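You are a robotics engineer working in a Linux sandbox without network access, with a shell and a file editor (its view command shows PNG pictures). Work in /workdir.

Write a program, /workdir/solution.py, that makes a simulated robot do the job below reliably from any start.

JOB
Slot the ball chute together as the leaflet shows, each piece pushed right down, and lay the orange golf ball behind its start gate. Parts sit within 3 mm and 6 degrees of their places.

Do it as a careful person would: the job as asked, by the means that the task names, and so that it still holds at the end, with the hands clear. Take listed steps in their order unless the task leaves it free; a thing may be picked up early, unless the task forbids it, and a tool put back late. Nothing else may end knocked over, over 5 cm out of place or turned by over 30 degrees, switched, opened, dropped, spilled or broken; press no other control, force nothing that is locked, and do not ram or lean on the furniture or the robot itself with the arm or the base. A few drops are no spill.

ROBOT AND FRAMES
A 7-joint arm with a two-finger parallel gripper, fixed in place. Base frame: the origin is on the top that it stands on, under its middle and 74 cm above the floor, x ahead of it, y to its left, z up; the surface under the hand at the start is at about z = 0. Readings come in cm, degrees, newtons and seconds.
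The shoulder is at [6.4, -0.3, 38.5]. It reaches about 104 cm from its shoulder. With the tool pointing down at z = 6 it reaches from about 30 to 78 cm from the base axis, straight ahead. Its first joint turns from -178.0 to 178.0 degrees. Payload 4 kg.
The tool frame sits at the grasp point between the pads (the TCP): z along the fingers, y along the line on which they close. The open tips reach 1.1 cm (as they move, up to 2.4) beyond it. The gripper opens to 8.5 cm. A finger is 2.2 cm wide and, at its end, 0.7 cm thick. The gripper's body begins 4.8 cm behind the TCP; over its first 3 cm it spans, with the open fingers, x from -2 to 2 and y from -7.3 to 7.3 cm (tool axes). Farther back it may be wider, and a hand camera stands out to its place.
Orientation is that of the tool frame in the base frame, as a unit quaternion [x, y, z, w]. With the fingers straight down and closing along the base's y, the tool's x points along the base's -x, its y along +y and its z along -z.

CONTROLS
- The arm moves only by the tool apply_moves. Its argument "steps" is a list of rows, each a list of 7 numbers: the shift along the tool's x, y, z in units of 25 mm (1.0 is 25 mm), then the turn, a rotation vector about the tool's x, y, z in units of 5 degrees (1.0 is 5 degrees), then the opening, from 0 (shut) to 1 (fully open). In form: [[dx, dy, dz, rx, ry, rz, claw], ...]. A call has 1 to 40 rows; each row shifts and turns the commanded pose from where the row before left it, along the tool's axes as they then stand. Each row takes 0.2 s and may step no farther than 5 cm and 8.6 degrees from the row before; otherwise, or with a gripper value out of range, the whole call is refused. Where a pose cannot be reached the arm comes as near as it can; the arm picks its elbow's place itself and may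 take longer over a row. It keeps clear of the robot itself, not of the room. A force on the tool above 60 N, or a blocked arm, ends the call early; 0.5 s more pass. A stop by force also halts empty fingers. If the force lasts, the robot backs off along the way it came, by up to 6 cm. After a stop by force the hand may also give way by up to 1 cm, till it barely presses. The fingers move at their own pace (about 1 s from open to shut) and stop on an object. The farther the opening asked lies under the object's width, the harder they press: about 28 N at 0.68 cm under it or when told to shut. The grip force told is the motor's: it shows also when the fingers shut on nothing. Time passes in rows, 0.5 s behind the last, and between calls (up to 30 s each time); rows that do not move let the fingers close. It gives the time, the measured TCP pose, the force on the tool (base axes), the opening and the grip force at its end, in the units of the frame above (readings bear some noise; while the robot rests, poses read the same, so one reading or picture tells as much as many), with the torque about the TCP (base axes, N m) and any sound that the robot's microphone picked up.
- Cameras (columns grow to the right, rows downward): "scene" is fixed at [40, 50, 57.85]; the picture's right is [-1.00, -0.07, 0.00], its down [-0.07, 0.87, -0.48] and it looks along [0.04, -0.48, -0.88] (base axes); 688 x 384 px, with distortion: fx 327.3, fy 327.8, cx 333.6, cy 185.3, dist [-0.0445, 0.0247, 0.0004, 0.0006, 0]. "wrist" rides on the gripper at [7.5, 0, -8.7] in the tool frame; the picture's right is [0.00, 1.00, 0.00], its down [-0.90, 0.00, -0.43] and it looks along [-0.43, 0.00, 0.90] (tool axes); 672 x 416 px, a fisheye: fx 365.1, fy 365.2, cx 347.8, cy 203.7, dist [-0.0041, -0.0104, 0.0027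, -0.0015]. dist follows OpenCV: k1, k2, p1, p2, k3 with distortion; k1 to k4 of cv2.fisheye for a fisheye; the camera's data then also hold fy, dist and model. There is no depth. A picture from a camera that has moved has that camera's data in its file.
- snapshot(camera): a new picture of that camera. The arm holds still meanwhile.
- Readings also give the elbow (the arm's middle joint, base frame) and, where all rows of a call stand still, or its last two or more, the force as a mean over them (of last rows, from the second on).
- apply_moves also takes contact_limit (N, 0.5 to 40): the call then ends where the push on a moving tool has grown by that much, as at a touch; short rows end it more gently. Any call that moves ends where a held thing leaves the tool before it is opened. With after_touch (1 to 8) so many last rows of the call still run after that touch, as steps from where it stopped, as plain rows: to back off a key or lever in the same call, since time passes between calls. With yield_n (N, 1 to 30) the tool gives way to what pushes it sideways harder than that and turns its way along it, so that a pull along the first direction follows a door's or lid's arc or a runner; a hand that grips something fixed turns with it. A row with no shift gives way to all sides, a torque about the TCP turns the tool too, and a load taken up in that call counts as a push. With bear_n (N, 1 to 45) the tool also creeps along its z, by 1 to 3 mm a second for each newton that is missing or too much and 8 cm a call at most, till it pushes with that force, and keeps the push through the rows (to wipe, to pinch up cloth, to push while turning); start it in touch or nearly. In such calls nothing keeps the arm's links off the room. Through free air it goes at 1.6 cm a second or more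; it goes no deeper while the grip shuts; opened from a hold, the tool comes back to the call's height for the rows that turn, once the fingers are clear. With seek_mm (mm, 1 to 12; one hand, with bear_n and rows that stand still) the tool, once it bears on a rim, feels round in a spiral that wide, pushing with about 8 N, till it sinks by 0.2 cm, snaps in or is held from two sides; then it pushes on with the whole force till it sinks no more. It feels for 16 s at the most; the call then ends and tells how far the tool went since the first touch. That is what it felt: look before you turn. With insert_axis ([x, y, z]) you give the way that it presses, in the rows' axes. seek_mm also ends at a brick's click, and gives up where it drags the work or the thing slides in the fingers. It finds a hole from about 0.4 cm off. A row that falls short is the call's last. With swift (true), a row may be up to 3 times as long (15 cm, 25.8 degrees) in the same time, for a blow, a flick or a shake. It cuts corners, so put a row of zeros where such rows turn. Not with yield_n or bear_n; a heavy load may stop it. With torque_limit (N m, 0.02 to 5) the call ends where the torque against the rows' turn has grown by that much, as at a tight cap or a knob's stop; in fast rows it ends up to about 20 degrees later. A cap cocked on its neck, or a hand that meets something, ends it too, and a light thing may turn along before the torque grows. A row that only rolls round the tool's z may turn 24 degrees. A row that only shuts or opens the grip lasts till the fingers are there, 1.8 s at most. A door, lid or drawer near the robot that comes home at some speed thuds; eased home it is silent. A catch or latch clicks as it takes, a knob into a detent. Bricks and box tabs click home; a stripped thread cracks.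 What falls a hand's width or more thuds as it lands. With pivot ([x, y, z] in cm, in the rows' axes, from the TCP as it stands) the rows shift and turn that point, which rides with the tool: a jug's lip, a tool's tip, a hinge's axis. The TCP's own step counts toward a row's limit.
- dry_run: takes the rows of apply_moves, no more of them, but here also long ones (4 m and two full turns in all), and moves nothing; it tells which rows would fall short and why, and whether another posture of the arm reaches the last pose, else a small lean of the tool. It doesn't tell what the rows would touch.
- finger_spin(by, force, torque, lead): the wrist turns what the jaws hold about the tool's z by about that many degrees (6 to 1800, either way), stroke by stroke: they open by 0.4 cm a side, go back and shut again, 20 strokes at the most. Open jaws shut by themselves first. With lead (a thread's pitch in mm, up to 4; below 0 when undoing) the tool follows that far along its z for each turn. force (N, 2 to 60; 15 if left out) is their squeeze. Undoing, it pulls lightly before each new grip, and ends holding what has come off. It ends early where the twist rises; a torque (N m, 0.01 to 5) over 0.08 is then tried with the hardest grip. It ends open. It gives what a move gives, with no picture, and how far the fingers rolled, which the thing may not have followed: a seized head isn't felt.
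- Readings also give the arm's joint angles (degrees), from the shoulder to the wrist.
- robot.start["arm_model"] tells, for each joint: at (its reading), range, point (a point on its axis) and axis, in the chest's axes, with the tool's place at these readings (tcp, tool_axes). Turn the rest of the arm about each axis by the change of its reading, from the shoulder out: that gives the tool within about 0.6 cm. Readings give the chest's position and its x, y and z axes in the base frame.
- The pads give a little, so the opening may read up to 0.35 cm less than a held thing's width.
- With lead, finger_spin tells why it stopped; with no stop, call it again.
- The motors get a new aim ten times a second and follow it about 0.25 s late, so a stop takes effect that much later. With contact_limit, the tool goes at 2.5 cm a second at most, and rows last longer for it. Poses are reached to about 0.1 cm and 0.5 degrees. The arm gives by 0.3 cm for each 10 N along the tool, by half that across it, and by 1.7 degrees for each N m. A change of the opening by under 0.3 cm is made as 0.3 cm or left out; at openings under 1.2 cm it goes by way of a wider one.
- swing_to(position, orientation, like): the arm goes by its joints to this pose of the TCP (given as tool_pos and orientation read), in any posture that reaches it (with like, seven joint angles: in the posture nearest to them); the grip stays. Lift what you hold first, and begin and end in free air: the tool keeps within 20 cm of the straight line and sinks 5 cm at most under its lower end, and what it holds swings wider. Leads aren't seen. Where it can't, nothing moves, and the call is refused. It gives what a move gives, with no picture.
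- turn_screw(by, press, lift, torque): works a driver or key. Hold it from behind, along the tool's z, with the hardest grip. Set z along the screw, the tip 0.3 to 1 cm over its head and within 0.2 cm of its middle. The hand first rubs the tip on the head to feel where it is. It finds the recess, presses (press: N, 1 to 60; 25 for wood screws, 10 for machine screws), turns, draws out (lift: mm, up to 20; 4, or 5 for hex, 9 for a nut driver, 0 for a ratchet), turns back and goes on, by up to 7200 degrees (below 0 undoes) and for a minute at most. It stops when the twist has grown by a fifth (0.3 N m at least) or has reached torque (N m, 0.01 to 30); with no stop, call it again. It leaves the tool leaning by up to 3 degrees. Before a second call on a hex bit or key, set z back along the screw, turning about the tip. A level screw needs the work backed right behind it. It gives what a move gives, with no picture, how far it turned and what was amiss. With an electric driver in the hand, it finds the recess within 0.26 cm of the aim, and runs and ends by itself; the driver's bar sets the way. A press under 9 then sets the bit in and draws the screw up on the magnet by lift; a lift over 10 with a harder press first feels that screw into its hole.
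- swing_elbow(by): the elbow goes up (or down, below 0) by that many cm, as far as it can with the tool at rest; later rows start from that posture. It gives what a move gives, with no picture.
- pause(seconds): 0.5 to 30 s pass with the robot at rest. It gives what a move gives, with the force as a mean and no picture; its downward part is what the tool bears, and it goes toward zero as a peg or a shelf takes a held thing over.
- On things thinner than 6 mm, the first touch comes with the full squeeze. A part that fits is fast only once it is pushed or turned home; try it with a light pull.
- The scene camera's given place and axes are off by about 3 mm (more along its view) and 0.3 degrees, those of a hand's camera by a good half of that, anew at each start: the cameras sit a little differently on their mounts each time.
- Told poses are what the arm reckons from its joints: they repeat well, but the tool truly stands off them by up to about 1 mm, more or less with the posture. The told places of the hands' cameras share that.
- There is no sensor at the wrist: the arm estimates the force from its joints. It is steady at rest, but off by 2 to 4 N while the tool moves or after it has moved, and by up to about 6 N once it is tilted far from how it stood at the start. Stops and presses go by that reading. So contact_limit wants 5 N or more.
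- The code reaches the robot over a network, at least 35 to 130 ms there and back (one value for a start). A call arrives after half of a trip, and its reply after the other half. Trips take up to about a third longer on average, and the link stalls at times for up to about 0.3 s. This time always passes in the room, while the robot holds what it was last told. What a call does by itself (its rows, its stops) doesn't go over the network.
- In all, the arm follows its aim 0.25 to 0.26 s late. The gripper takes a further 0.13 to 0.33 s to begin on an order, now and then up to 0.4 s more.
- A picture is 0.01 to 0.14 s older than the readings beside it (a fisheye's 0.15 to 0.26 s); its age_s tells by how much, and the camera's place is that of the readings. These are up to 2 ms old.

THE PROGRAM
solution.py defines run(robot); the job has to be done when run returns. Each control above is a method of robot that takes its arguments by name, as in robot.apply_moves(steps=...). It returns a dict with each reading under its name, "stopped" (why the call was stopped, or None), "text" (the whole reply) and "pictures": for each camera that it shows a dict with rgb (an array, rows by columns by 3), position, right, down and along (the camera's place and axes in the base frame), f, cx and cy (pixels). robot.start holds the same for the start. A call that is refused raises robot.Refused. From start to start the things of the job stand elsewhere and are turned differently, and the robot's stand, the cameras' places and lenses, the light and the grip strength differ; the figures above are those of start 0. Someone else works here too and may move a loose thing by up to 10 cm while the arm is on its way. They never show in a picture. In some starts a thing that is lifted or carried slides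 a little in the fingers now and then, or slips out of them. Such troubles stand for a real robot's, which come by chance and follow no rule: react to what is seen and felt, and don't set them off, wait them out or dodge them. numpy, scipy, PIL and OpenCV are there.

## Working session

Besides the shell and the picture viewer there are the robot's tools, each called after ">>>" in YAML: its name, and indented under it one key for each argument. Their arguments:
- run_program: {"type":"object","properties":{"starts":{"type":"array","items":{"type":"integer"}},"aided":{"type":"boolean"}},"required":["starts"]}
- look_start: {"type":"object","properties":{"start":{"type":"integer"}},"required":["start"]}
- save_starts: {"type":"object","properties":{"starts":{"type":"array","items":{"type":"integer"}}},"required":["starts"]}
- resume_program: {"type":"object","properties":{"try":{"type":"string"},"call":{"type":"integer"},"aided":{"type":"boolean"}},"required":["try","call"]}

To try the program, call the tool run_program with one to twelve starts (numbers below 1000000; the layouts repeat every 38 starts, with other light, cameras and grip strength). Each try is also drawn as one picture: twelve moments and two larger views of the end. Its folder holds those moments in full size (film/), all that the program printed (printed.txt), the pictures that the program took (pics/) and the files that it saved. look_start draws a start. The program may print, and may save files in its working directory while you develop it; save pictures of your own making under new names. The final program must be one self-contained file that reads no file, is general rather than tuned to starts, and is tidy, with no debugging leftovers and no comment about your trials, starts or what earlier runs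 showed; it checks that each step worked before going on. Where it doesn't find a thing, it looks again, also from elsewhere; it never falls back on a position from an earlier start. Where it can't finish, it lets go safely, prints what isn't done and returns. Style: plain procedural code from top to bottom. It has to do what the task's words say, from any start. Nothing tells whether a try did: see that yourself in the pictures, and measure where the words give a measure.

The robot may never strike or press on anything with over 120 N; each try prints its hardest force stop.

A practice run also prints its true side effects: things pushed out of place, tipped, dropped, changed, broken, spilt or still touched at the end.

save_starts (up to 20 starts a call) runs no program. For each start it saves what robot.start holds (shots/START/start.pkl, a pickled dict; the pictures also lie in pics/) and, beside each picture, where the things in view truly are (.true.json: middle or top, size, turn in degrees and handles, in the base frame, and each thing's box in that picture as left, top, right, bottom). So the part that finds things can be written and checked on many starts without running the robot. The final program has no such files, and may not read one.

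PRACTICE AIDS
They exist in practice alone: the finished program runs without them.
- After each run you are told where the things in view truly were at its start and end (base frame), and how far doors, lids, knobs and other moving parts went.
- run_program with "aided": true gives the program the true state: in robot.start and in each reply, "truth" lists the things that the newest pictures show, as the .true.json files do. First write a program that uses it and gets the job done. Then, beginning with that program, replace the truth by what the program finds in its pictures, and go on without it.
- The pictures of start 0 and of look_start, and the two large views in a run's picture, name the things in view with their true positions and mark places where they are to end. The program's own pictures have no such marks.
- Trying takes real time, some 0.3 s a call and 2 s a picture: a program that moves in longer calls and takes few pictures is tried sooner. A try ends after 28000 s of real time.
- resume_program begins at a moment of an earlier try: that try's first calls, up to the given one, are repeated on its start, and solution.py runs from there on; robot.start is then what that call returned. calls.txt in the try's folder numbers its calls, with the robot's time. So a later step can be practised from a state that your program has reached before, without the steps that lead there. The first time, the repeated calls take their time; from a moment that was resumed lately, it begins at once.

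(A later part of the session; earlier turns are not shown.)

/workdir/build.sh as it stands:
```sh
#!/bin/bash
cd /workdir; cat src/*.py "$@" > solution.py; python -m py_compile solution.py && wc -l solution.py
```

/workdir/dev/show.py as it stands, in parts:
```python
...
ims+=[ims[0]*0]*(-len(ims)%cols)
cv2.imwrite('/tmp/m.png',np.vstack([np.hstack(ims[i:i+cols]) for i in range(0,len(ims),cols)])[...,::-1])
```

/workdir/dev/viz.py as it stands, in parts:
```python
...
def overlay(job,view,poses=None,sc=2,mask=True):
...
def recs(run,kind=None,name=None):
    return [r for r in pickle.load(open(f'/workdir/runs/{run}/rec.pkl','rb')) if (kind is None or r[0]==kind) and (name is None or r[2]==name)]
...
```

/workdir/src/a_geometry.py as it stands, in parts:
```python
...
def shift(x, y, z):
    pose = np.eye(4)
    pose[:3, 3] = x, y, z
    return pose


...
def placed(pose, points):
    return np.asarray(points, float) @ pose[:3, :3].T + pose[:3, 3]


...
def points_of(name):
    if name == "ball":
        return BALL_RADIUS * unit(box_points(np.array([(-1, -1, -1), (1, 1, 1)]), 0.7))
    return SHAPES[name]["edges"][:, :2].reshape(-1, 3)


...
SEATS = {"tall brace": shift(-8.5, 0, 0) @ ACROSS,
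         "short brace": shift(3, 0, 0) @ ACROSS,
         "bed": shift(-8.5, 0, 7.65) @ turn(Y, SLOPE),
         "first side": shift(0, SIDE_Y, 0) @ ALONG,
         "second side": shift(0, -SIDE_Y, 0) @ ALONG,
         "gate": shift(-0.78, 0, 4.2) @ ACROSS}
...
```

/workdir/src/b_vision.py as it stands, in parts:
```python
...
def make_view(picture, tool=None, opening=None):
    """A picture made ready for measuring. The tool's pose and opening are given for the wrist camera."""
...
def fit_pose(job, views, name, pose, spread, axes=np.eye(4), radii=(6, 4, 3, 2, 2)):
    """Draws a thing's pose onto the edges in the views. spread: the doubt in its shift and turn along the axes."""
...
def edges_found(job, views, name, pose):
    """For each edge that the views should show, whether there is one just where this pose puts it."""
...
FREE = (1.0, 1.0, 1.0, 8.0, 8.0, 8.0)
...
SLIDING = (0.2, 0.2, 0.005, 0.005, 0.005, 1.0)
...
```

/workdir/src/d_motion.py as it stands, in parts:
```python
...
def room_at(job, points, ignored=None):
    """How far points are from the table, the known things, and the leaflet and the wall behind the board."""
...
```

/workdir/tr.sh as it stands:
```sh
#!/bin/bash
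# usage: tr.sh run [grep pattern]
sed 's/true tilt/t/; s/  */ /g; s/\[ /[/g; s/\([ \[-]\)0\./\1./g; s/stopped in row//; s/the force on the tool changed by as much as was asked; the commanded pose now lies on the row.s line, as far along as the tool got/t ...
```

>>> run_program:
  starts: [47,54,48,45,55,56,57,60,61,62,64,65]
  aided: true

```text
start 47: the program ran to its end; ended at 793 s after 690 calls; force stops 0; side effects: none; picture: runs/018_start47/film.png
truly, at the start (base frame, cm): tall brace middle [40.0, 42.0, 6.8], turned -180.0 degrees; short brace middle [40.0, 48.0, 3.2], turned -180.0 degrees; chute bed middle [31.0, 72.5, 2.3], turned 0.0 degrees; chute side middle [31.0, 27.5, 6.3], turned 0.0 degrees; chute side middle [31.0, 32.5, 6.3], turned 0.0 degrees; start gate middle [40.0, 54.0, 3.9], turned -180.0 degrees; orange golf ball middle [40.0, 60.0, 4.0], turned 90.0 degrees; green long-sleeved shirt middle [31.9, 9.9, 2.6], its own corners (two of the hem, then the upper outer ends) [[36.5, 10.5, 0.3], [37.0, 6.1, 0.1], [29.4, 3.8, 1.6], [24.0, 13.5, 0.4]], the middle of its top edge [28.6, 0.1, 0.2], 17% lying open; chute work board middle [31.0, 51.0, 1.3], turned 90.0 degrees
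truly, at the end (base frame, cm): tall brace middle [25.5, 42.5, 7.0], turned 180.0 degrees; short brace middle [25.5, 54.0, 3.4], turned 180.0 degrees; chute bed middle [25.5, 51.5, 6.8], turned 90.0 degrees; chute side middle [28.4, 51.3, 7.7], turned 90.0 degrees; chute side middle [22.7, 51.3, 7.7], turned 90.0 degrees; start gate middle [25.5, 50.6, 9.5], turned -180.0 degrees; orange golf ball middle [40.0, 60.0, 4.0], turned 90.0 degrees; red t-shirt middle [34.8, 93.0, 2.2], its own corners (two of the hem, then the upper outer ends) [[39.8, 95.4, 0.3], [34.4, 92.4, 0.2], [31.5, 99.2, 0.1], [39.2, 81.5, 0.1]], the middle of its top edge [30.2, 89.5, 0.2], 22% lying open; folded t-shirt middle [8.8, 90.0, 3.1], turned 91.0 degrees; folded t-shirt middle [8.9, 90.8, 1.0], turned 89.0 degrees; chute base middle [25.5, 51.0, 1.5], turned 90.0 degrees
second side: it would not go down into its place
gate: it slipped out of the fingers
Stopped: the hand can't get hold of the gate where it lies. Not in place: gate, ball.

start 54: the program ran to its end; ended at 554 s after 490 calls; force stops 0; side effects: none; picture: runs/018_start54/film.png
truly, at the start (base frame, cm): tall brace middle [40.0, 32.0, 6.8], turned -180.0 degrees; short brace middle [40.0, 38.0, 3.2], turned -180.0 degrees; chute bed middle [31.0, 62.5, 2.3], turned 0.0 degrees; chute side middle [31.0, 17.5, 6.3], turned 0.0 degrees; chute side middle [31.0, 22.5, 6.3], turned 0.0 degrees; start gate middle [40.0, 44.0, 3.9], turned -180.0 degrees; orange golf ball middle [40.0, 50.0, 4.0], turned 90.0 degrees; chute work board middle [31.0, 41.0, 1.3], turned 90.0 degrees; chute base middle [25.5, 41.0, 1.5], turned 90.0 degrees; ball chute leaflet middle [3.9, 45.5, 13.3],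 turned 93.0 degrees
truly, at the end (base frame, cm): tall brace middle [25.5, 32.3, 7.0], turned -180.0 degrees; short brace middle [25.4, 43.9, 3.4], turned -180.0 degrees; chute bed middle [25.5, 41.3, 6.8], turned 90.0 degrees; chute side middle [28.2, 41.2, 7.7], turned 91.0 degrees; chute side middle [22.6, 41.1, 7.7], turned 91.0 degrees; start gate middle [25.4, 40.2, 9.6], turned -180.0 degrees; orange golf ball middle [25.5, 37.8, 10.6], turned 143.0 degrees; chute work board middle [31.0, 41.0, 1.3], turned 90.0 degrees; chute base middle [25.5, 40.9, 1.5], turned 90.0 degrees; ball chute leaflet middle [3.9, 45.5, 13.3], turned 93.0 degrees; green long-sleeved shirt middle [31.9, -0.1, 2.6], its own corners (two of the hem, then the upper outer ends) [[36.5, 0.5, 0.3], [37.0, -3.9, 0.1], [29.4, -6.2, 1.6], [24.0, 3.5, 0.4]], the middle of its top edge [28.6, -9.9, 0.2], 17% lying open
tall brace: it slipped out of the fingers
The chute is slotted together and the ball lies behind its gate.

start 48: the program ran to its end; ended at 1266 s after 1068 calls; force stops 0; side effects: none; picture: runs/018_start48/film.png
truly, at the start (base frame, cm): tall brace middle [40.0, 32.0, 6.8], turned -180.0 degrees; short brace middle [40.0, 38.0, 3.2], turned 180.0 degrees; chute bed middle [31.0, 62.5, 2.3], turned 0.0 degrees; chute side middle [31.0, 17.5, 6.3], turned 0.0 degrees; chute side middle [31.0, 22.5, 6.3], turned 0.0 degrees; start gate middle [40.0, 44.0, 3.9], turned 180.0 degrees; orange golf ball middle [40.0, 50.0, 4.0], turned 90.0 degrees; green long-sleeved shirt middle [31.9, -0.1, 2.6], its own corners (two of the hem, then the upper outer ends) [[36.5, 0.5, 0.3], [37.0, -3.9, 0.1], [29.4, -6.2, 1.6], [24.0, 3.5, 0.4]],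 the middle of its top edge [28.6, -9.9, 0.2], 17% lying open; chute work board middle [31.0, 41.0, 1.3], turned 90.0 degrees; chute base middle [25.5, 41.0, 1.5], turned 90.0 degrees
truly, at the end (base frame, cm): tall brace middle [25.4, 32.5, 7.0], turned 180.0 degrees; short brace middle [25.5, 44.0, 3.3], turned 180.0 degrees; chute bed middle [25.5, 41.5, 6.8], turned 89.0 degrees; chute side middle [28.3, 41.3, 7.7], turned 90.0 degrees; chute side middle [22.6, 41.3, 7.7], turned 90.0 degrees; start gate middle [25.4, 40.3, 9.5], turned 180.0 degrees; orange golf ball middle [25.6, 38.0, 10.6], turned 141.0 degrees; chute work board middle [31.0, 41.0, 1.3], turned 90.0 degrees; chute base middle [25.5, 41.0, 1.5], turned 90.0 degrees; ball chute leaflet middle [0.2, 43.7, 13.3], turned 96.0 degrees; green long-sleeved shirt middle [31.9, -0.1, 2.6], its own corners (two of the hem, then the upper outer ends) [[36.5, 0.5, 0.3], [37.0, -3.9, 0.1], [29.4, -6.2, 1.6], [24.0, 3.5, 0.4]], the middle of its top edge [28.6, -9.9, 0.2], 17% lying open
first side: it slipped out of the fingers
first side: the fingers did not close on it
first side: the fingers did not close on it
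first side: it would not go down into its place
first side: it would not go down into its place
The chute is slotted together and the ball lies behind its gate.

start 45: the program ran to its end; ended at 438 s after 367 calls; force stops 0; side effects: none; picture: runs/018_start45/film.png
truly, at the start (base frame, cm): tall brace middle [54.4, 4.9, 6.8], turned 135.0 degrees; short brace middle [58.7, 9.2, 3.2], turned 135.0 degrees; chute bed middle [69.7, 32.9, 2.3], turned -45.0 degrees; chute side middle [37.8, 1.1, 6.3], turned -45.0 degrees; chute side middle [41.4, 4.6, 6.3], turned -45.0 degrees; start gate middle [62.9, 13.4, 3.9], turned 135.0 degrees; orange golf ball middle [67.2, 17.7, 4.0], turned 45.0 degrees; chute work board middle [54.5, 17.7, 1.3], turned 45.0 degrees; chute base middle [50.6, 21.6, 1.5], turned 45.0 degrees; ball chute leaflet middle [34.6, 39.9, 13.3], turned 42.0 degrees; green long-sleeved shirt middle [26.0, -12.0, 2.6], its own corners (two of the hem, then the upper outer ends) [[29.7, -14.9, 0.3], [26.9, -18.3, 0.1], [19.9, -14.6, 1.6], [23.0, -3.9, 0.4]], the middle of its top edge [16.7, -16.6, 0.2], 17% lying open
truly, at the end (base frame, cm): tall brace middle [42.2, 13.0, 7.0], turned -149.0 degrees; short brace middle [52.4, 23.8, 3.4], turned 133.0 degrees; chute bed middle [47.2, 22.8, 6.4], turned 43.0 degrees; chute side middle [37.8, 1.1, 6.3], turned -45.0 degrees; chute side middle [42.4, 29.5, 0.9], turned 51.0 degrees; start gate middle [62.9, 13.4, 3.9], turned 135.0 degrees; orange golf ball middle [67.2, 17.7, 4.0], turned 45.0 degrees; ball chute leaflet middle [34.6, 39.9, 13.3], turned 42.0 degrees; chute base middle [50.2, 21.7, 1.5], turned 43.0 degrees; chute work board middle [54.5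, 17.7, 1.3], turned 45.0 degrees; folded t-shirt middle [66.4, 60.9, 3.1], turned 46.0 degrees; folded t-shirt middle [67.1, 61.4, 1.0], turned 44.0 degrees; red t-shirt middle [86.9, 44.7, 2.2], its own corners (two of the hem, then the upper outer ends) [[92.1, 42.8, 0.3], [86.2, 44.5, 0.2], [88.9, 51.3, 0.1], [81.8, 33.4, 0.1]], the middle of its top edge [81.2, 45.4, 0.2], 22% lying open
first side: it would not go down into its place
Stopped: the hand can't get hold of the first side where it lies. Not in place: first side, second side, gate, ball.

start 55: the program ran to its end; ended at 370 s after 317 calls; force stops 0; side effects: none; picture: runs/018_start55/film.png
truly, at the start (base frame, cm): tall brace middle [30.0, 42.0, 6.8], turned -180.0 degrees; short brace middle [30.0, 48.0, 3.2], turned -180.0 degrees; chute bed middle [21.0, 72.5, 2.3], turned 0.0 degrees; chute side middle [21.0, 27.5, 6.3], turned 0.0 degrees; chute side middle [21.0, 32.5, 6.3], turned 0.0 degrees; start gate middle [30.0, 54.0, 3.9], turned -180.0 degrees; orange golf ball middle [30.0, 60.0, 4.0], turned 90.0 degrees; green long-sleeved shirt middle [21.9, 9.9, 2.6], its own corners (two of the hem, then the upper outer ends) [[26.5, 10.5, 0.3], [27.0, 6.1, 0.1], [19.4, 3.8, 1.6], [14.0, 13.5, 0.4]], the middle of its top edge [18.6, 0.1, 0.2], 17% lying open; chute work board middle [21.0, 51.0, 1.3], turned 90.0 degrees
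truly, at the end (base frame, cm): tall brace middle [15.5, 42.6, 7.1], turned -180.0 degrees; short brace middle [15.5, 54.1, 3.4], turned 180.0 degrees; chute bed middle [15.5, 51.6, 6.8], turned 90.0 degrees; chute side middle [27.1, 46.5, 2.6], turned 94.0 degrees; chute side middle [12.6, 51.3, 7.7], turned 90.0 degrees; start gate middle [30.0, 54.0, 3.9], turned -180.0 degrees; orange golf ball middle [30.0, 60.0, 4.0], turned 90.0 degrees; chute base middle [15.5, 51.0, 1.5], turned 90.0 degrees; chute work board middle [21.0, 51.0, 1.3], turned 90.0 degrees; ball chute leaflet middle [-8.8, 50.3, 13.3], turned 92.0 degrees; red t-shirt middle [24.8, 93.0, 2.2], its own corners (two of the hem, then the upper outer ends) [[29.8, 95.4, 0.3], [24.4, 92.4, 0.2], [21.5, 99.2, 0.1], [29.2, 81.5, 0.1]], the middle of its top edge [20.2, 89.5, 0.2], 22% lying open
second side: it slipped out of the fingers
Stopped: the hand can't get hold of the second side where it lies. Not in place: second side, gate, ball.

start 56: the program ran to its end; ended at 477 s after 422 calls; force stops 0; side effects: none; picture: runs/018_start56/film.png
truly, at the start (base frame, cm): tall brace middle [40.0, 32.0, 6.8], turned -180.0 degrees; short brace middle [40.0, 38.0, 3.2], turned -180.0 degrees; chute bed middle [31.0, 62.5, 2.3], turned 0.0 degrees; chute side middle [31.0, 17.5, 6.3], turned 0.0 degrees; chute side middle [31.0, 22.5, 6.3], turned 0.0 degrees; start gate middle [40.0, 44.0, 3.9], turned -180.0 degrees; orange golf ball middle [40.0, 50.0, 4.0], turned 90.0 degrees; chute work board middle [31.0, 41.0, 1.3], turned 90.0 degrees; chute base middle [25.5, 41.0, 1.5], turned 90.0 degrees; green long-sleeved shirt middle [31.9, -0.1, 2.6], its own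 corners (two of the hem, then the upper outer ends) [[36.5, 0.5, 0.3], [37.0, -3.9, 0.1], [29.4, -6.2, 1.6], [24.0, 3.5, 0.4]], the middle of its top edge [28.6, -9.9, 0.2], 17% lying open; ball chute leaflet middle [1.3, 44.8, 13.3], turned 97.0 degrees
truly, at the end (base frame, cm): tall brace middle [25.5, 32.5, 7.0], turned -180.0 degrees; short brace middle [25.4, 44.0, 3.3], turned -180.0 degrees; chute bed middle [25.5, 41.5, 6.8], turned 90.0 degrees; chute side middle [28.3, 41.3, 7.7], turned 90.0 degrees; chute side middle [22.6, 41.3, 7.7], turned 90.0 degrees; start gate middle [25.4, 40.4, 9.6], turned -180.0 degrees; orange golf ball middle [25.6, 38.0, 10.6], turned 143.0 degrees; chute work board middle [31.0, 41.0, 1.3], turned 90.0 degrees; chute base middle [25.5, 41.0, 1.5], turned 90.0 degrees; ball chute leaflet middle [1.3, 44.8, 13.3], turned 97.0 degrees; green long-sleeved shirt middle [31.9, -0.1, 2.6], its own corners (two of the hem, then the upper outer ends) [[36.5, 0.5, 0.3], [37.0, -3.9, 0.1], [29.4, -6.2, 1.6], [24.0, 3.5, 0.4]], the middle of its top edge [28.6, -9.9, 0.2], 17% lying open
The chute is slotted together and the ball lies behind its gate.

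start 57: the program ran to its end; ended at 486 s after 437 calls; force stops 0; side effects: none; picture: runs/018_start57/film.png
truly, at the start (base frame, cm): tall brace middle [35.0, 37.0, 6.8], turned -180.0 degrees; short brace middle [35.0, 43.0, 3.2], turned 180.0 degrees; chute bed middle [26.0, 67.5, 2.3], turned 0.0 degrees; chute side middle [26.0, 22.5, 6.3], turned 0.0 degrees; chute side middle [26.0, 27.5, 6.3], turned 0.0 degrees; start gate middle [35.0, 49.0, 3.9], turned 180.0 degrees; orange golf ball middle [35.0, 55.0, 4.0], turned 90.0 degrees; ball chute leaflet middle [-2.1, 49.5, 13.3], turned 95.0 degrees; chute base middle [20.5, 46.0, 1.5], turned 90.0 degrees; chute work board middle [26.0, 46.0, 1.3], turned 90.0 degrees
truly, at the end (base frame, cm): tall brace middle [20.5, 37.5, 7.0], turned -180.0 degrees; short brace middle [20.5, 49.0, 3.3], turned -180.0 degrees; chute bed middle [20.4, 46.4, 6.8], turned 90.0 degrees; chute side middle [23.3, 46.3, 7.7], turned 90.0 degrees; chute side middle [17.5, 46.3, 7.7], turned 90.0 degrees; start gate middle [20.4, 45.3, 9.5], turned -180.0 degrees; orange golf ball middle [19.9, 43.0, 10.6], turned 6.0 degrees; chute work board middle [26.0, 46.0, 1.3], turned 90.0 degrees; chute base middle [20.5, 46.0, 1.5], turned 90.0 degrees; ball chute leaflet middle [-2.1, 49.5, 13.3], turned 95.0 degrees; green long-sleeved shirt middle [26.9, 4.9, 2.6], its own corners (two of the hem, then the upper outer ends) [[31.5, 5.5, 0.3], [32.0, 1.1, 0.1], [24.4, -1.2, 1.6], [19.0, 8.5, 0.4]], the middle of its top edge [23.6, -4.9, 0.2], 17% lying open
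ball: it slipped out of the fingers
The chute is slotted together and the ball lies behind its gate.

start 60: the program ran to its end; ended at 772 s after 597 calls; force stops 0; side effects: none; picture: runs/018_start60/film.png
truly, at the start (base frame, cm): tall brace middle [40.0, 37.0, 6.8], turned -180.0 degrees; short brace middle [40.0, 43.0, 3.2], turned -180.0 degrees; chute bed middle [31.0, 67.5, 2.3], turned 0.0 degrees; chute side middle [31.0, 22.5, 6.3], turned 0.0 degrees; chute side middle [31.0, 27.5, 6.3], turned 0.0 degrees; start gate middle [40.0, 49.0, 3.9], turned -180.0 degrees; orange golf ball middle [40.0, 55.0, 4.0], turned 90.0 degrees; ball chute leaflet middle [4.2, 50.4, 13.3], turned 91.0 degrees; chute base middle [25.5, 46.0, 1.5], turned 90.0 degrees
truly, at the end (base frame, cm): tall brace middle [25.5, 37.5, 7.0], turned -180.0 degrees; short brace middle [25.4, 49.0, 3.4], turned -180.0 degrees; chute bed middle [25.5, 46.5, 6.8], turned 90.0 degrees; chute side middle [31.7, 25.0, 2.9], turned 1.0 degrees; chute side middle [22.6, 46.2, 7.7], turned 90.0 degrees; start gate middle [40.0, 49.0, 3.9], turned -180.0 degrees; orange golf ball middle [40.0, 55.0, 4.0], turned 90.0 degrees; green long-sleeved shirt middle [31.9, 4.9, 2.6], its own corners (two of the hem, then the upper outer ends) [[36.5, 5.5, 0.3], [37.0, 1.1, 0.1], [29.4, -1.2, 1.6], [24.0, 8.5, 0.4]], the middle of its top edge [28.6, -4.9, 0.2], 17% lying open; chute work board middle [31.0, 46.0, 1.3], turned 90.0 degrees; chute base middle [25.5, 46.0, 1.5], turned 90.0 degrees
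second side: it slipped out of the fingers
second side: the fingers did not close on it
second side: the fingers did not close on it
second side: the fingers did not close on it
second side: the fingers did not close on it
second side: the fingers did not close on it
second side: the fingers did not close on it
second side: the fingers did not close on it
second side: the fingers did not close on it
second side: the fingers did not close on it
second side: it slipped out of the fingers
Stopped: no way was found to seat the second side. Not in place: second side, gate, ball.

start 61: the program ran to its end; ended at 607 s after 527 calls; force stops 0; side effects: none; picture: runs/018_start61/film.png
truly, at the start (base frame, cm): tall brace middle [35.0, 42.0, 6.8], turned -180.0 degrees; short brace middle [35.0, 48.0, 3.2], turned -180.0 degrees; chute bed middle [26.0, 72.5, 2.3], turned 0.0 degrees; chute side middle [26.0, 27.5, 6.3], turned 0.0 degrees; chute side middle [26.0, 32.5, 6.3], turned 0.0 degrees; start gate middle [35.0, 54.0, 3.9], turned -180.0 degrees; orange golf ball middle [35.0, 60.0, 4.0], turned 90.0 degrees; chute base middle [20.5, 51.0, 1.5], turned 90.0 degrees; chute work board middle [26.0, 51.0, 1.3], turned 90.0 degrees; ball chute leaflet middle [-3.4, 50.5, 13.3], turned 90.0 degrees
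truly, at the end (base frame, cm): tall brace middle [20.4, 42.4, 7.0], turned -180.0 degrees; short brace middle [20.4, 53.9, 3.4], turned -180.0 degrees; chute bed middle [20.3, 51.4, 6.8], turned 91.0 degrees; chute side middle [23.3, 51.2, 7.7], turned 90.0 degrees; chute side middle [17.6, 51.2, 7.7], turned 90.0 degrees; start gate middle [20.4, 50.3, 9.5], turned -180.0 degrees; orange golf ball middle [20.5, 47.9, 10.6], turned 140.0 degrees; chute work board middle [26.0, 51.0, 1.3], turned 90.0 degrees; chute base middle [20.4, 50.9, 1.5], turned 90.0 degrees; ball chute leaflet middle [-3.4, 50.5, 13.3], turned 90.0 degrees; green long-sleeved shirt middle [26.9, 9.9, 2.6], its own corners (two of the hem, then the upper outer ends) [[31.5, 10.5, 0.3], [32.0, 6.1, 0.1], [24.4, 3.8, 1.6], [19.0, 13.5, 0.4]], the middle of its top edge [23.6, 0.1, 0.2], 17% lying open
bed: it slipped out of the fingers
bed: it would not go down into its place
The chute is slotted together and the ball lies behind its gate.

start 62: the program ran to its end; ended at 2002 s after 1793 calls; force stops 0; side effects: none; picture: runs/018_start62/film.png
truly, at the start (base frame, cm): tall brace middle [54.4, 12.0, 6.8], turned 135.0 degrees; short brace middle [58.7, 16.3, 3.2], turned 135.0 degrees; chute bed middle [69.7, 40.0, 2.3], turned -45.0 degrees; chute side middle [37.8, 8.1, 6.3], turned -45.0 degrees; chute side middle [41.4, 11.7, 6.3], turned -45.0 degrees; start gate middle [62.9, 20.5, 3.9], turned 135.0 degrees; orange golf ball middle [67.2, 24.7, 4.0], turned 45.0 degrees; chute base middle [50.6, 28.6, 1.5], turned 45.0 degrees; ball chute leaflet middle [32.1, 43.0, 13.3], turned 52.0 degrees; chute work board middle [54.4, 24.7, 1.3], turned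 45.0 degrees
truly, at the end (base frame, cm): tall brace middle [44.4, 22.4, 7.0], turned 135.0 degrees; short brace middle [52.9, 31.1, 4.5], turned -44.0 degrees; chute bed middle [69.9, 40.1, 2.3], turned -45.0 degrees; chute side middle [38.0, 8.3, 6.3], turned -45.0 degrees; chute side middle [41.6, 11.9, 6.3], turned -45.0 degrees; start gate middle [63.2, 20.7, 3.9], turned 135.0 degrees; orange golf ball middle [67.4, 24.9, 4.0], turned 45.0 degrees; chute base middle [50.4, 28.5, 1.5], turned 45.0 degrees; ball chute leaflet middle [32.1, 43.0, 13.3], turned 52.0 degrees; chute work board middle [54.7, 24.9, 1.3], turned 45.0 degrees; folded t-shirt middle [66.4, 68.0, 3.1], turned 46.0 degrees; folded t-shirt middle [67.0, 68.5, 1.0], turned 44.0 degrees
short brace: it slipped out of the fingers
short brace: it would not go down into its place
short brace: it would not go down into its place
short brace: it would not go down into its place
short brace: it would not go down into its place
short brace: it would not go down into its place
short brace: it would not go down into its place
short brace: it would not go down into its place
short brace: it would not go down into its place
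short brace: it would not go down into its place
short brace: it would not go down into its place
short brace: it would not go down into its place
Stopped: no way was found to seat the short brace. Not in place: short brace, bed, first side, second side, gate, ball.

start 64: the program ran to its end; ended at 734 s after 587 calls; force stops 0; side effects: none; picture: runs/018_start64/film.png
truly, at the start (base frame, cm): tall brace middle [61.5, 12.0, 6.8], turned 135.0 degrees; short brace middle [65.8, 16.2, 3.2], turned 135.0 degrees; chute bed middle [76.7, 39.9, 2.3], turned -45.0 degrees; chute side middle [44.9, 8.1, 6.3], turned -45.0 degrees; chute side middle [48.4, 11.7, 6.3], turned -45.0 degrees; start gate middle [70.0, 20.5, 3.9], turned 135.0 degrees; orange golf ball middle [74.3, 24.7, 4.0], turned 45.0 degrees; chute work board middle [61.5, 24.7, 1.3], turned 45.0 degrees; chute base middle [57.6, 28.6, 1.5], turned 45.0 degrees; ball chute leaflet middle [43.4, 47.7, 13.3], turned 43.0 degrees; green long-sleeved shirt middle [33.1, -5.0, 2.6], its own corners (two of the hem, then the upper outer ends) [[36.8, -7.8, 0.3], [34.0, -11.3, 0.1], [27.0, -7.5, 1.6], [30.1, 3.2, 0.4]], the middle of its top edge [23.8, -9.5, 0.2], 17% lying open
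truly, at the end (base frame, cm): tall brace middle [51.7, 22.6, 7.1], turned 135.0 degrees; short brace middle [59.7, 30.8, 3.4], turned 135.0 degrees; chute bed middle [58.0, 29.1, 6.8], turned 46.0 degrees; chute side middle [46.3, 9.7, 2.9], turned -47.0 degrees; chute side middle [55.8, 30.9, 7.7], turned 46.0 degrees; start gate middle [70.0, 20.5, 3.9], turned 135.0 degrees; orange golf ball middle [74.3, 24.7, 4.0], turned 45.0 degrees; chute work board middle [61.5, 24.7, 1.3], turned 45.0 degrees; chute base middle [57.6, 28.6, 1.5], turned 45.0 degrees; green long-sleeved shirt middle [33.1, -5.0, 2.6], its own corners (two of the hem, then the upper outer ends) [[36.8, -7.8, 0.3], [34.0, -11.3, 0.1], [27.0, -7.5, 1.6], [30.1, 3.2, 0.4]], the middle of its top edge [23.8, -9.5, 0.2], 17% lying open
second side: it slipped out of the fingers
second side: the fingers did not close on it
second side: the fingers did not close on it
second side: the fingers did not close on it
second side: the fingers did not close on it
second side: the fingers did not close on it
second side: the arm can't get there
second side: the fingers did not close on it
second side: the fingers did not close on it
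second side: the fingers did not close on it
second side: the fingers did not close on it
Stopped: no way was found to seat the second side. Not in place: second side, gate, ball.

start 65: the program ran to its end; ended at 357 s after 297 calls; force stops 0; side effects: none; picture: runs/018_start65/film.png
truly, at the start (base frame, cm): tall brace middle [30.0, 42.0, 6.8], turned -180.0 degrees; short brace middle [30.0, 48.0, 3.2], turned -180.0 degrees; chute bed middle [21.0, 72.5, 2.3], turned 0.0 degrees; chute side middle [21.0, 27.5, 6.3], turned 0.0 degrees; chute side middle [21.0, 32.5, 6.3], turned 0.0 degrees; start gate middle [30.0, 54.0, 3.9], turned -180.0 degrees; orange golf ball middle [30.0, 60.0, 4.0], turned 90.0 degrees; chute base middle [15.5, 51.0, 1.5], turned 90.0 degrees; chute work board middle [21.0, 51.0, 1.3], turned 90.0 degrees; ball chute leaflet middle [-7.7, 48.8, 13.3], turned 84.0 degrees
truly, at the end (base frame, cm): tall brace middle [15.4, 42.9, 7.1], turned -180.0 degrees; short brace middle [15.5, 54.0, 3.4], turned -180.0 degrees; chute bed middle [15.3, 52.2, 6.7], turned 90.0 degrees; chute side middle [21.0, 27.5, 6.3], turned 0.0 degrees; chute side middle [19.6, 41.3, 5.6], turned 16.0 degrees; start gate middle [30.0, 54.0, 3.9], turned -180.0 degrees; orange golf ball middle [30.0, 60.0, 4.0], turned 90.0 degrees; chute work board middle [21.0, 51.0, 1.3], turned 90.0 degrees; chute base middle [15.5, 51.0, 1.5], turned 90.0 degrees; green long-sleeved shirt middle [21.9, 9.9, 2.6], its own corners (two of the hem, then the upper outer ends) [[26.5, 10.5, 0.3], [27.0, 6.1, 0.1], [19.4, 3.8, 1.6], [14.0, 13.5, 0.4]], the middle of its top edge [18.6, 0.1, 0.2], 17% lying open; ball chute leaflet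 middle [-7.7, 48.8, 13.3], turned 84.0 degrees
bed: it would not go down into its place
first side: it slipped out of the fingers
Stopped: the hand can't get hold of the first side where it lies. Not in place: first side, second side, gate, ball.
```

```bash
cd /workdir && ./build.sh >/dev/null; ./tr.sh 018_start45 survey; ./tr.sh 018_start45 'side|STOP|carrier' 150 | awk '$1>195' | head -22; ./tr.sh 018_start47 survey;  ./tr.sh 018_start47 'second|STOP|carrier' 150 | awk '$1>260' | head -18;  ./tr.sh 018_start65 survey; ./tr.sh 018_start65 'bed|STOP|carrier|inspect tall' 150 | awk '$1>60' | head -24
```

```text
 21 32 survey mount [-.00 -.04 .13 -.13 .11 -.24] bias [.06 .00 -.14] base [.02 5.50 2.40 .01 -.00 -.02] 2.29 ERR [.05 -.19 -.11] t 0 yaw 45.0
204 239 inspect first side True .78 moved [-.14 -.04 .04 -.25 .42 .22] ERR [.07 -.10 -.16] t 0 yaw -45.0
204 239 PLAN first side pinch [-3.36 8.96 -.00 89.75 -7.85 -7.85] seat [.00 2.85 .00 90.00 .00 .00] wrist [37.00 24.86 -33.40] [50.86 47.64 13.13] 0s
219 257 grip first side .98 [-.00 .00 -.00 .00 -.00 .00] .65 ERR [.09 -.13 -.22] t 0 yaw -45.0
223 263 grip first side .94 [-.00 .00 -.00 .00 -.00 .00] .65 ERR [.14 -.14 -.17] t 0 yaw 45.0
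223 263 carrier base True 1.0 [-.00 .00 .00 .00 -.00 -.00] ERR [.09 -.22 -.11] t 0 yaw 45.0
242 285 grip first side .91 [-.00 .00 -.00 .00 -.00 .00] .65 ERR [.11 -.06 -.18] t 0 yaw 45.0
242 285 lower first side [.00 .00 -.00] miss [.07 -.01 -.06] [-6.8, -3.1, 15.1]
258 302 inspect first side True .76 moved [-.09 .71 -1.53 15.22 -5.61 -.38] SEAT [-.07 .09 .46] [15.19 .18 -5.92] ERR [.06 -.01 .34] t 1 yaw 45.0
258 302 PLAN first side pinch [-3.36 8.96 -.00 89.75 -7.85 -7.85] seat [.00 2.85 .00 90.00 .00 .00] wrist [53.60 57.14 28.86] [50.88 47.65 13.12] 0s
273 321 grip first side .88 [-.01 .07 .06 -.00 .15 .00] .67 ERR [.02 -.23 .21] t 11 yaw 40.0
277 325 SLID first side .77 [.03 -.00 -.03 -.00 -5.08 .00] .65 ERR [.05 -.15 .28] t 6 yaw 45.0
277 325 carrier base False .11 [.00 -.00 .00 .00 .00 .00] ERR [.18 -.55 -.12] t 0 yaw 43.0
293 344 grip first side .73 [.00 -.00 .00 -.00 .00 .00] .65 ERR [.00 -.16 .27] t 1 yaw 43.0
293 344 carrier base True .97 [.00 -.00 -.00 -.00 -.00 -.00] ERR [.13 -.16 -.09] t 0 yaw 43.0
301 355 STOP  11: touch [1.0, 3.1, 1.2] [13.1, 45.5, -24.9, 98.5, 25.7, 46.1, -7.7]
303 359 SLID first side .62 [-.03 -.05 .11 -.00 -4.75 -.00] .65 ERR [.01 -.11 .25] t 6 yaw 43.0
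303 359 BLOCKED first side [.00 .00 -.00] miss [.04 -.03 2.15] [1.7, 3.4, 1.6]
307 364 SLID first side .6 [.01 .00 -.01 .00 -4.12 .00] .65 ERR [.01 -.16 .20] t 7 yaw 43.0
307 364 carrier base True .97 [.00 -.00 -.00 -.00 -.00 -.00] ERR [.27 -.16 -.09] t 0 yaw 43.0
311 371 STOP  8: touch [-.5, 1.0, .8] [9.5, 38.0, -25.9, 106.7, 24.1, 36.7, -5.3]
311 373 BLOCKED first side [.16 .05 -.00] miss [.23 .09 5.73] [-.5, 1.0, .8]
315 376 SLID first side .57 [.15 -.01 -.29 -.00 -16.70 -.00] .65 ERR [-.01 -.18 .24] t 19 yaw 43.0
 20 30 survey mount [.12 -.04 .14 -.10 .14 .05] bias [-.01 .04 -.06] base [.02 5.50 2.40 .01 -.00 .04] 2.33 ERR [.15 -.06 -.07] t 0 yaw 90.0
267 301 inspect second side True .97 moved [-.04 -.04 .02 -.31 .17 .04] ERR [.15 -.04 -.12] t 0 yaw .0
267 301 PLAN second side pinch [-3.36 8.96 -.00 89.75 -7.85 -7.85] seat [.00 -2.85 .00 90.00 .00 .00] wrist [38.67 27.68 -32.11] [57.80 57.26 20.16] 0
282 319 grip second side .99 [-.00 -.00 .00 -.00 -.00 .00] .63 ERR [.07 -.06 -.14] t 0 yaw .0
286 324 grip second side .96 [-.00 -.00 .00 -.00 -.00 .00] .63 ERR [.17 -.06 -.18] t 0 yaw 90.0
286 324 carrier base True .71 [.00 .00 .00 .00 -.00 .00] ERR [.15 -.08 -.08] t 0 yaw 90.0
304 345 SLID second side .77 [-.55 .00 .46 -.00 -.11 .00] .63 ERR [-.63 -.09 .18] t 1 yaw 90.0
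304 345 lower second side [.00 .00 .00] miss [-.64 -.16 .27] [-1.3, -8.1, 22.4]
320 363 inspect second side True .76 moved [.20 -.13 -.09 -.50 -.02 .02] SEAT [-.45 -.03 .14] [-.48 -.21 -.29] ERR [-.44 -.05 .05] t 0 yaw 90.0
320 363 PLAN second side pinch [-3.36 8.96 -.00 89.75 -7.85 -7.85] seat [.00 -2.85 .00 90.00 .00 .00] wrist [57.19 56.14 19.49] [57.81 57.28 20.16] 0s
333 378 grip second side .98 [-.00 .00 .00 .00 -.00 -.00] .63 ERR [-.40 -.06 -.02] t 0 yaw 90.0
337 381 grip second side .97 [-.00 .00 .00 .00 -.00 -.00] .63 ERR [-.41 -.05 .05] t 1 yaw 90.0
337 381 carrier base True .64 [.00 -.00 .00 .00 .00 .00] ERR [.16 -.08 -.08] t 0 yaw 90.0
349 393 STOP  12: touch [.4, .3, 3.1] [66.1, 52.9, -1.9, 75.5, 6.1, 61.3, 19.2]
351 397 SLID second side .9 [.11 -.00 -.10 .00 -9.32 -.00] .63 ERR [-.40 -.08 .07] t 10 yaw 90.0
351 397 BLOCKED second side [.00 .00 .00] miss [.08 -.05 2.06] [.4, .2, 2.8]
355 401 grip second side .89 [-.00 -.00 -.00 -.00 .00 .00] .63 ERR [-.42 -.02 .01] t 1 yaw 90.0
355 401 carrier base True .82 [.00 -.00 .00 .00 .00 .00] ERR [.16 -.08 -.08] t 0 yaw 90.0
368 414 STOP  9: touch [.9, -.2, .3] [62.1, 46.7, -4.7, 87.9, 5.4, 46.4, 21.0]
 20 32 survey mount [-.02 .02 -.31 -.24 .08 -.09] bias [.08 .02 -.12] base [.02 5.50 2.40 .00 -.01 .01] 2.25 ERR [-.06 -.12 -.15] t 0 yaw 90.0
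 71 91 inspect tall brace True .83 moved [-.04 -.05 .13 .41 -.16 .14] SEAT [-.06 .03 -.02] [-.16 -.37 -.17] ERR [-.16 -.21 -.22] t 0 yaw -180.0
102 122 carrier base True .85 [.01 -.03 .00 .00 -.00 .11] ERR [-.09 -.15 -.15] t 0 yaw 90.0
138 161 inspect bed True .96 moved [.09 .00 -.01 .88 -.16 .03] ERR [-.05 -.13 -.14] t 0 yaw .0
138 161 PLAN bed span [5.44 .00 1.53 177.27 .00 31.26] seat [-8.50 .00 7.65 .00 20.00 .00] wrist [72.15 72.73 -95.90] [49.04 33.95 11.56] 5s
153 182 grip bed 1.0 [.02 .06 -.05 .32 -.26 .06] 4.48 ERR [-.05 -.14 -.12] t 0 yaw .0
154 182 STOP  14: touch [.5, .7, .5] [90.1, 85.9, 3.4, 19.8, 17.4, 74.3, -94.6]
172 207 inspect bed True .91 moved [-.03 .00 -.10 -.38 -.25 .04] ERR [-.04 -.10 -.15] t 0 yaw .0
172 207 PLAN bed span [6.00 -.09 1.28 -176.00 -.00 -.00] seat [-8.50 .00 7.65 .00 20.00 .00] wrist [71.03 64.70 -80.12] [60.23 68.66 10.85] 3s
187 227 grip bed .96 [.01 .08 -.07 -.21 -.34 -.38] 4.52 ERR [-.11 -.10 -.17] t 0 yaw .0
191 233 grip bed .98 [-.00 .00 .01 -.10 -.01 .02] 4.52 ERR [-.05 -.18 -.21] t 1 yaw 90.0
191 233 carrier base True 1.0 [.00 .00 .00 -.00 -.00 .00] ERR [-.09 -.14 -.15] t 0 yaw 90.0
206 247 grip bed .96 [.00 -.00 .01 .44 .09 .00] 4.52 ERR [-.08 -.10 -.19] t 1 yaw 90.0
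209 254 grip bed .98 [-.00 .00 -.00 -.22 -.05 .01] 4.52 ERR [-.10 -.12 -.17] t 20 yaw 90.0
209 254 lower bed [-.00 .00 .00] miss [-.09 .12 .07] [.4, -.1, -.6]
225 272 inspect bed True .91 moved [.06 .01 -.06 .55 -.22 -.02] SEAT [-.03 .14 .02] [.13 -.11 -.15] ERR [-.05 -.21 -.11] t 20 yaw 90.0
```

```bash
cd /workdir && cat > t5.py <<'E'
from dev.viz import *
rows=[]
for run,n,c in (('018_start45','first side',258),('018_start47','second side',320)):
    r=[r for r in recs(run,'inspect',n) if r[1]==c][0]; job=r[3]; job['poses'].pop(n); V=[make_view(*v) for v in r[4]]
    s=job['poses']['base']@SEATS[n]; p=fit_pose(job,V,n,s,FREE)
    for q in (s,p,r[6]):
        f=edges_found(job,V,n,q); print(six(q,s),sum(f),len(f),sum(f)-.45*len(f),400*np.clip(-room_at(job,placed(q,points_of(n)),n)-.2,0,.5).mean())
    rows+=[np.hstack([overlay(job,v,{n:q},1.0,False)[:330,60:630] for v in V]) for q in ((p,r[6]) if c==258 else (p,))]
cv2.imwrite('/tmp/m.png',np.vstack(rows)[...,::-1])
E
python t5.py
```

```text
[-0.00  0.00  0.00 -0.00 -0.00  0.00] 86 149 18.950000000000003 0.0
[-0.01  0.14  0.23 -1.40  0.36  0.17] 91 149 23.950000000000003 0.0
[ 0.00  0.64 -1.52 15.19 -5.91 -0.18] 87 115 35.25 0.0
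[ 0.00  0.00  0.00 -0.00  0.00  0.00] 197 216 99.8 0.0
[ 0.05 -0.04  0.01  0.02 -0.32  0.14] 208 213 112.14999999999999 0.0
[-0.43  0.14  0.07 -0.48 -0.29  0.21] 164 215 67.25 0.0
```

View /tmp/m.png

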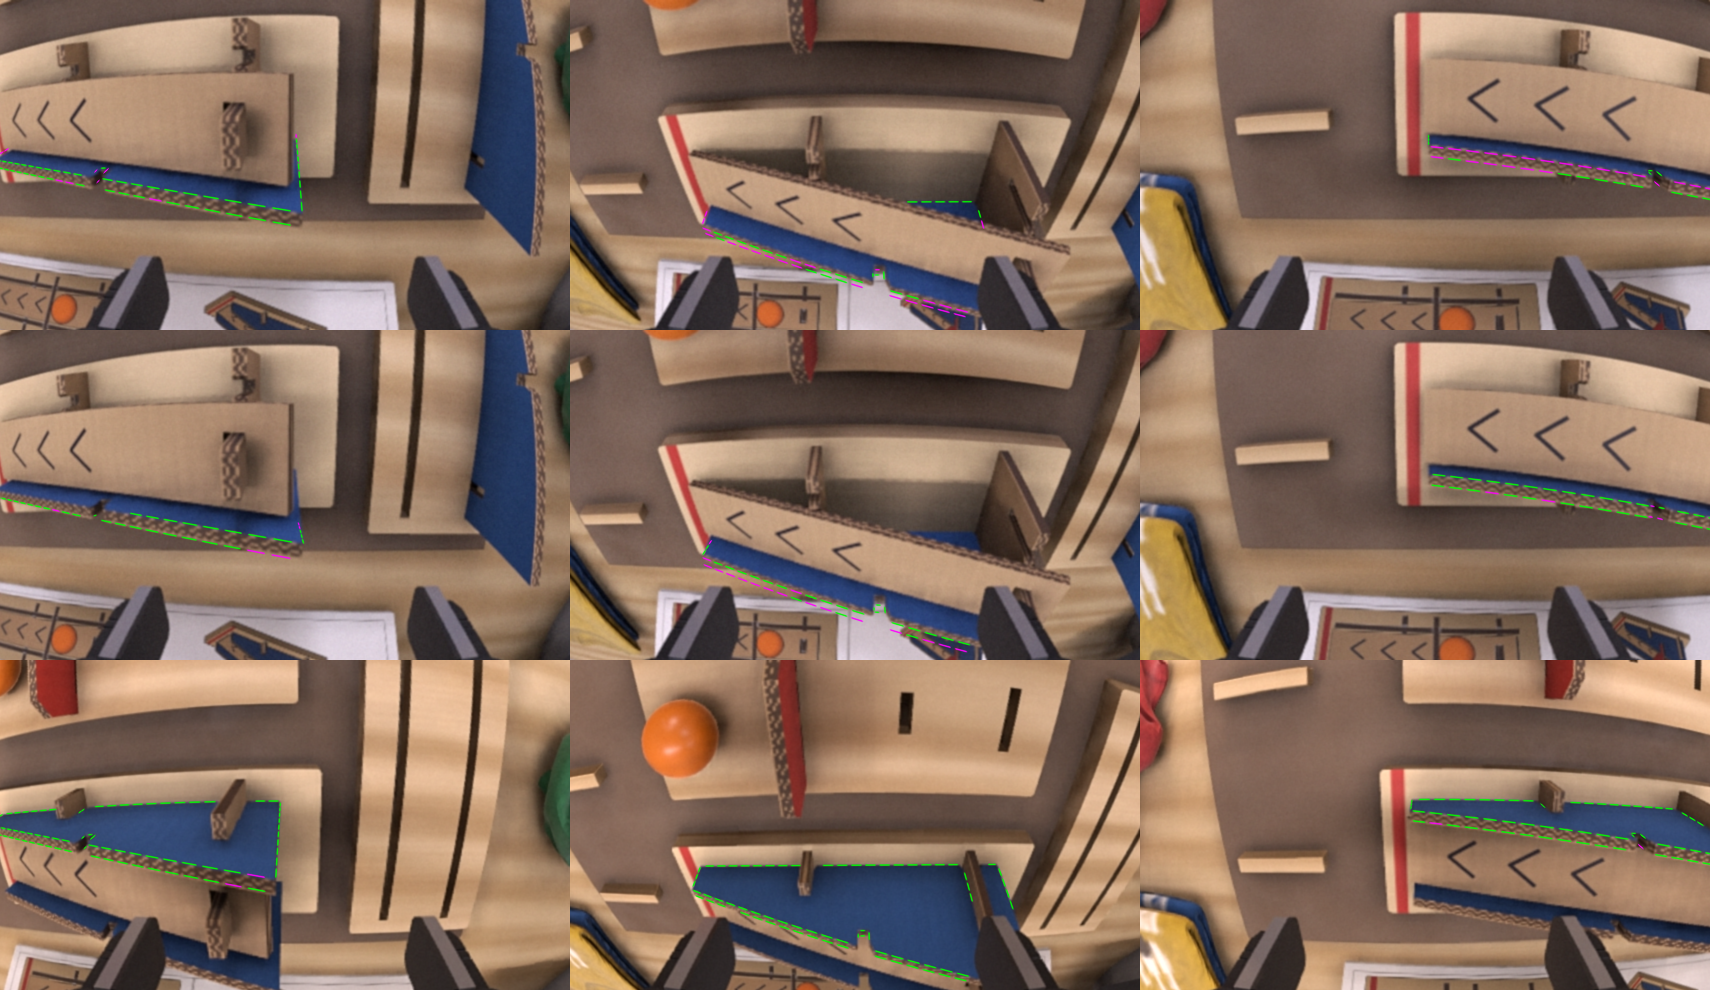

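```bash
cd /workdir && cat > t5.py <<'E'
from dev.viz import *
run,n,c=('018_start45','first side',258)
r=[r for r in recs(run,'inspect',n) if r[1]==c][0]; job=r[3]; job['poses'].pop(n); V=[make_view(*v) for v in r[4]]
s=job['poses']['base']@SEATS[n]; out=[]
for d in itertools.product((0,),(-.2,0,.2),(-.35,-.18,0,.18,.35)):
    q=fit_pose(job,V,n,s@shift(*d),FREE); f=edges_found(job,V,n,q); out.append((sum(f)-.45*len(f),q)); print(d,six(q,s),sum(f),len(f))
q=max(out,key=lambda a:a[0])[1]
for v in V: print(six(fit_pose(job,[v],'base',job['poses']['base'],SLIDING),job['poses']['base']),six(fit_pose(job,[v],'bed',job['poses']['bed'],SLIDING),job['poses']['bed']))
cv2.imwrite('/tmp/m.png',np.vstack([overlay(job,v,{n:q},4,False)[a*4:a*4+360,b*4:b*4+1300] for v,a,b in zip(V,(140,230,125),(50,170,330))])[...,::-1])
E
python t5.py
```

```text
(0, -0.2, -0.35) [ 0.05 -0.19  0.07 -3.02  0.91  0.80] 55 146
(0, -0.2, -0.18) [-0.01 -0.35 -0.05 -1.10  0.08  0.23] 104 145
(0, -0.2, 0) [-0.03 -0.22 -0.31  2.31 -1.55  0.16] 101 144
(0, -0.2, 0.18) [-0.02 -0.18 -0.01  0.83 -0.47  0.06] 83 143
(0, -0.2, 0.35) [ 0.02  0.16  0.36  2.42 -0.82 -0.02] 98 149
(0, 0, -0.35) [ 0.01 -0.12 -0.02 -3.81  1.10  0.52] 66 149
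(0, 0, -0.18) [-0.03  0.14 -0.25  2.28 -0.87  0.03] 96 150
(0, 0, 0) [-0.01  0.14  0.23 -1.40  0.36  0.17] 91 149
(0, 0, 0.18) [-0.02 -0.21 -0.19  1.43 -1.35  0.21] 97 143
(0, 0, 0.35) [-0.02 -0.16  0.05  0.60 -0.15 -0.09] 94 143
(0, 0.2, -0.35) [ 0.00  0.17 -0.30 -1.48 -0.31  0.69] 66 153
(0, 0.2, -0.18) [-0.03  0.19 -0.25  2.11 -0.84  0.01] 84 150
(0, 0.2, 0) [-0.07  0.27 -0.21  2.76 -0.97 -0.34] 88 149
(0, 0.2, 0.18) [ 0.02  0.22  0.32 -1.56  0.00  0.31] 109 150
(0, 0.2, 0.35) [ 0.02  0.23  0.33 -1.45 -0.01  0.32] 106 150
[-0.00  0.16  0.00  0.00 -0.00  0.03] [-0.11  0.08 -0.04  0.02 -0.00 -0.06]
[-0.17 -0.04 -0.00  0.00  0.00 -0.01] [-0.25 -0.12 -0.09  0.06 -0.00 -0.17]
[ 0.03  0.03 -0.00  0.00 -0.00 -0.01] [-0.12 -0.07 -0.04  0.02 -0.00 -0.07]
```

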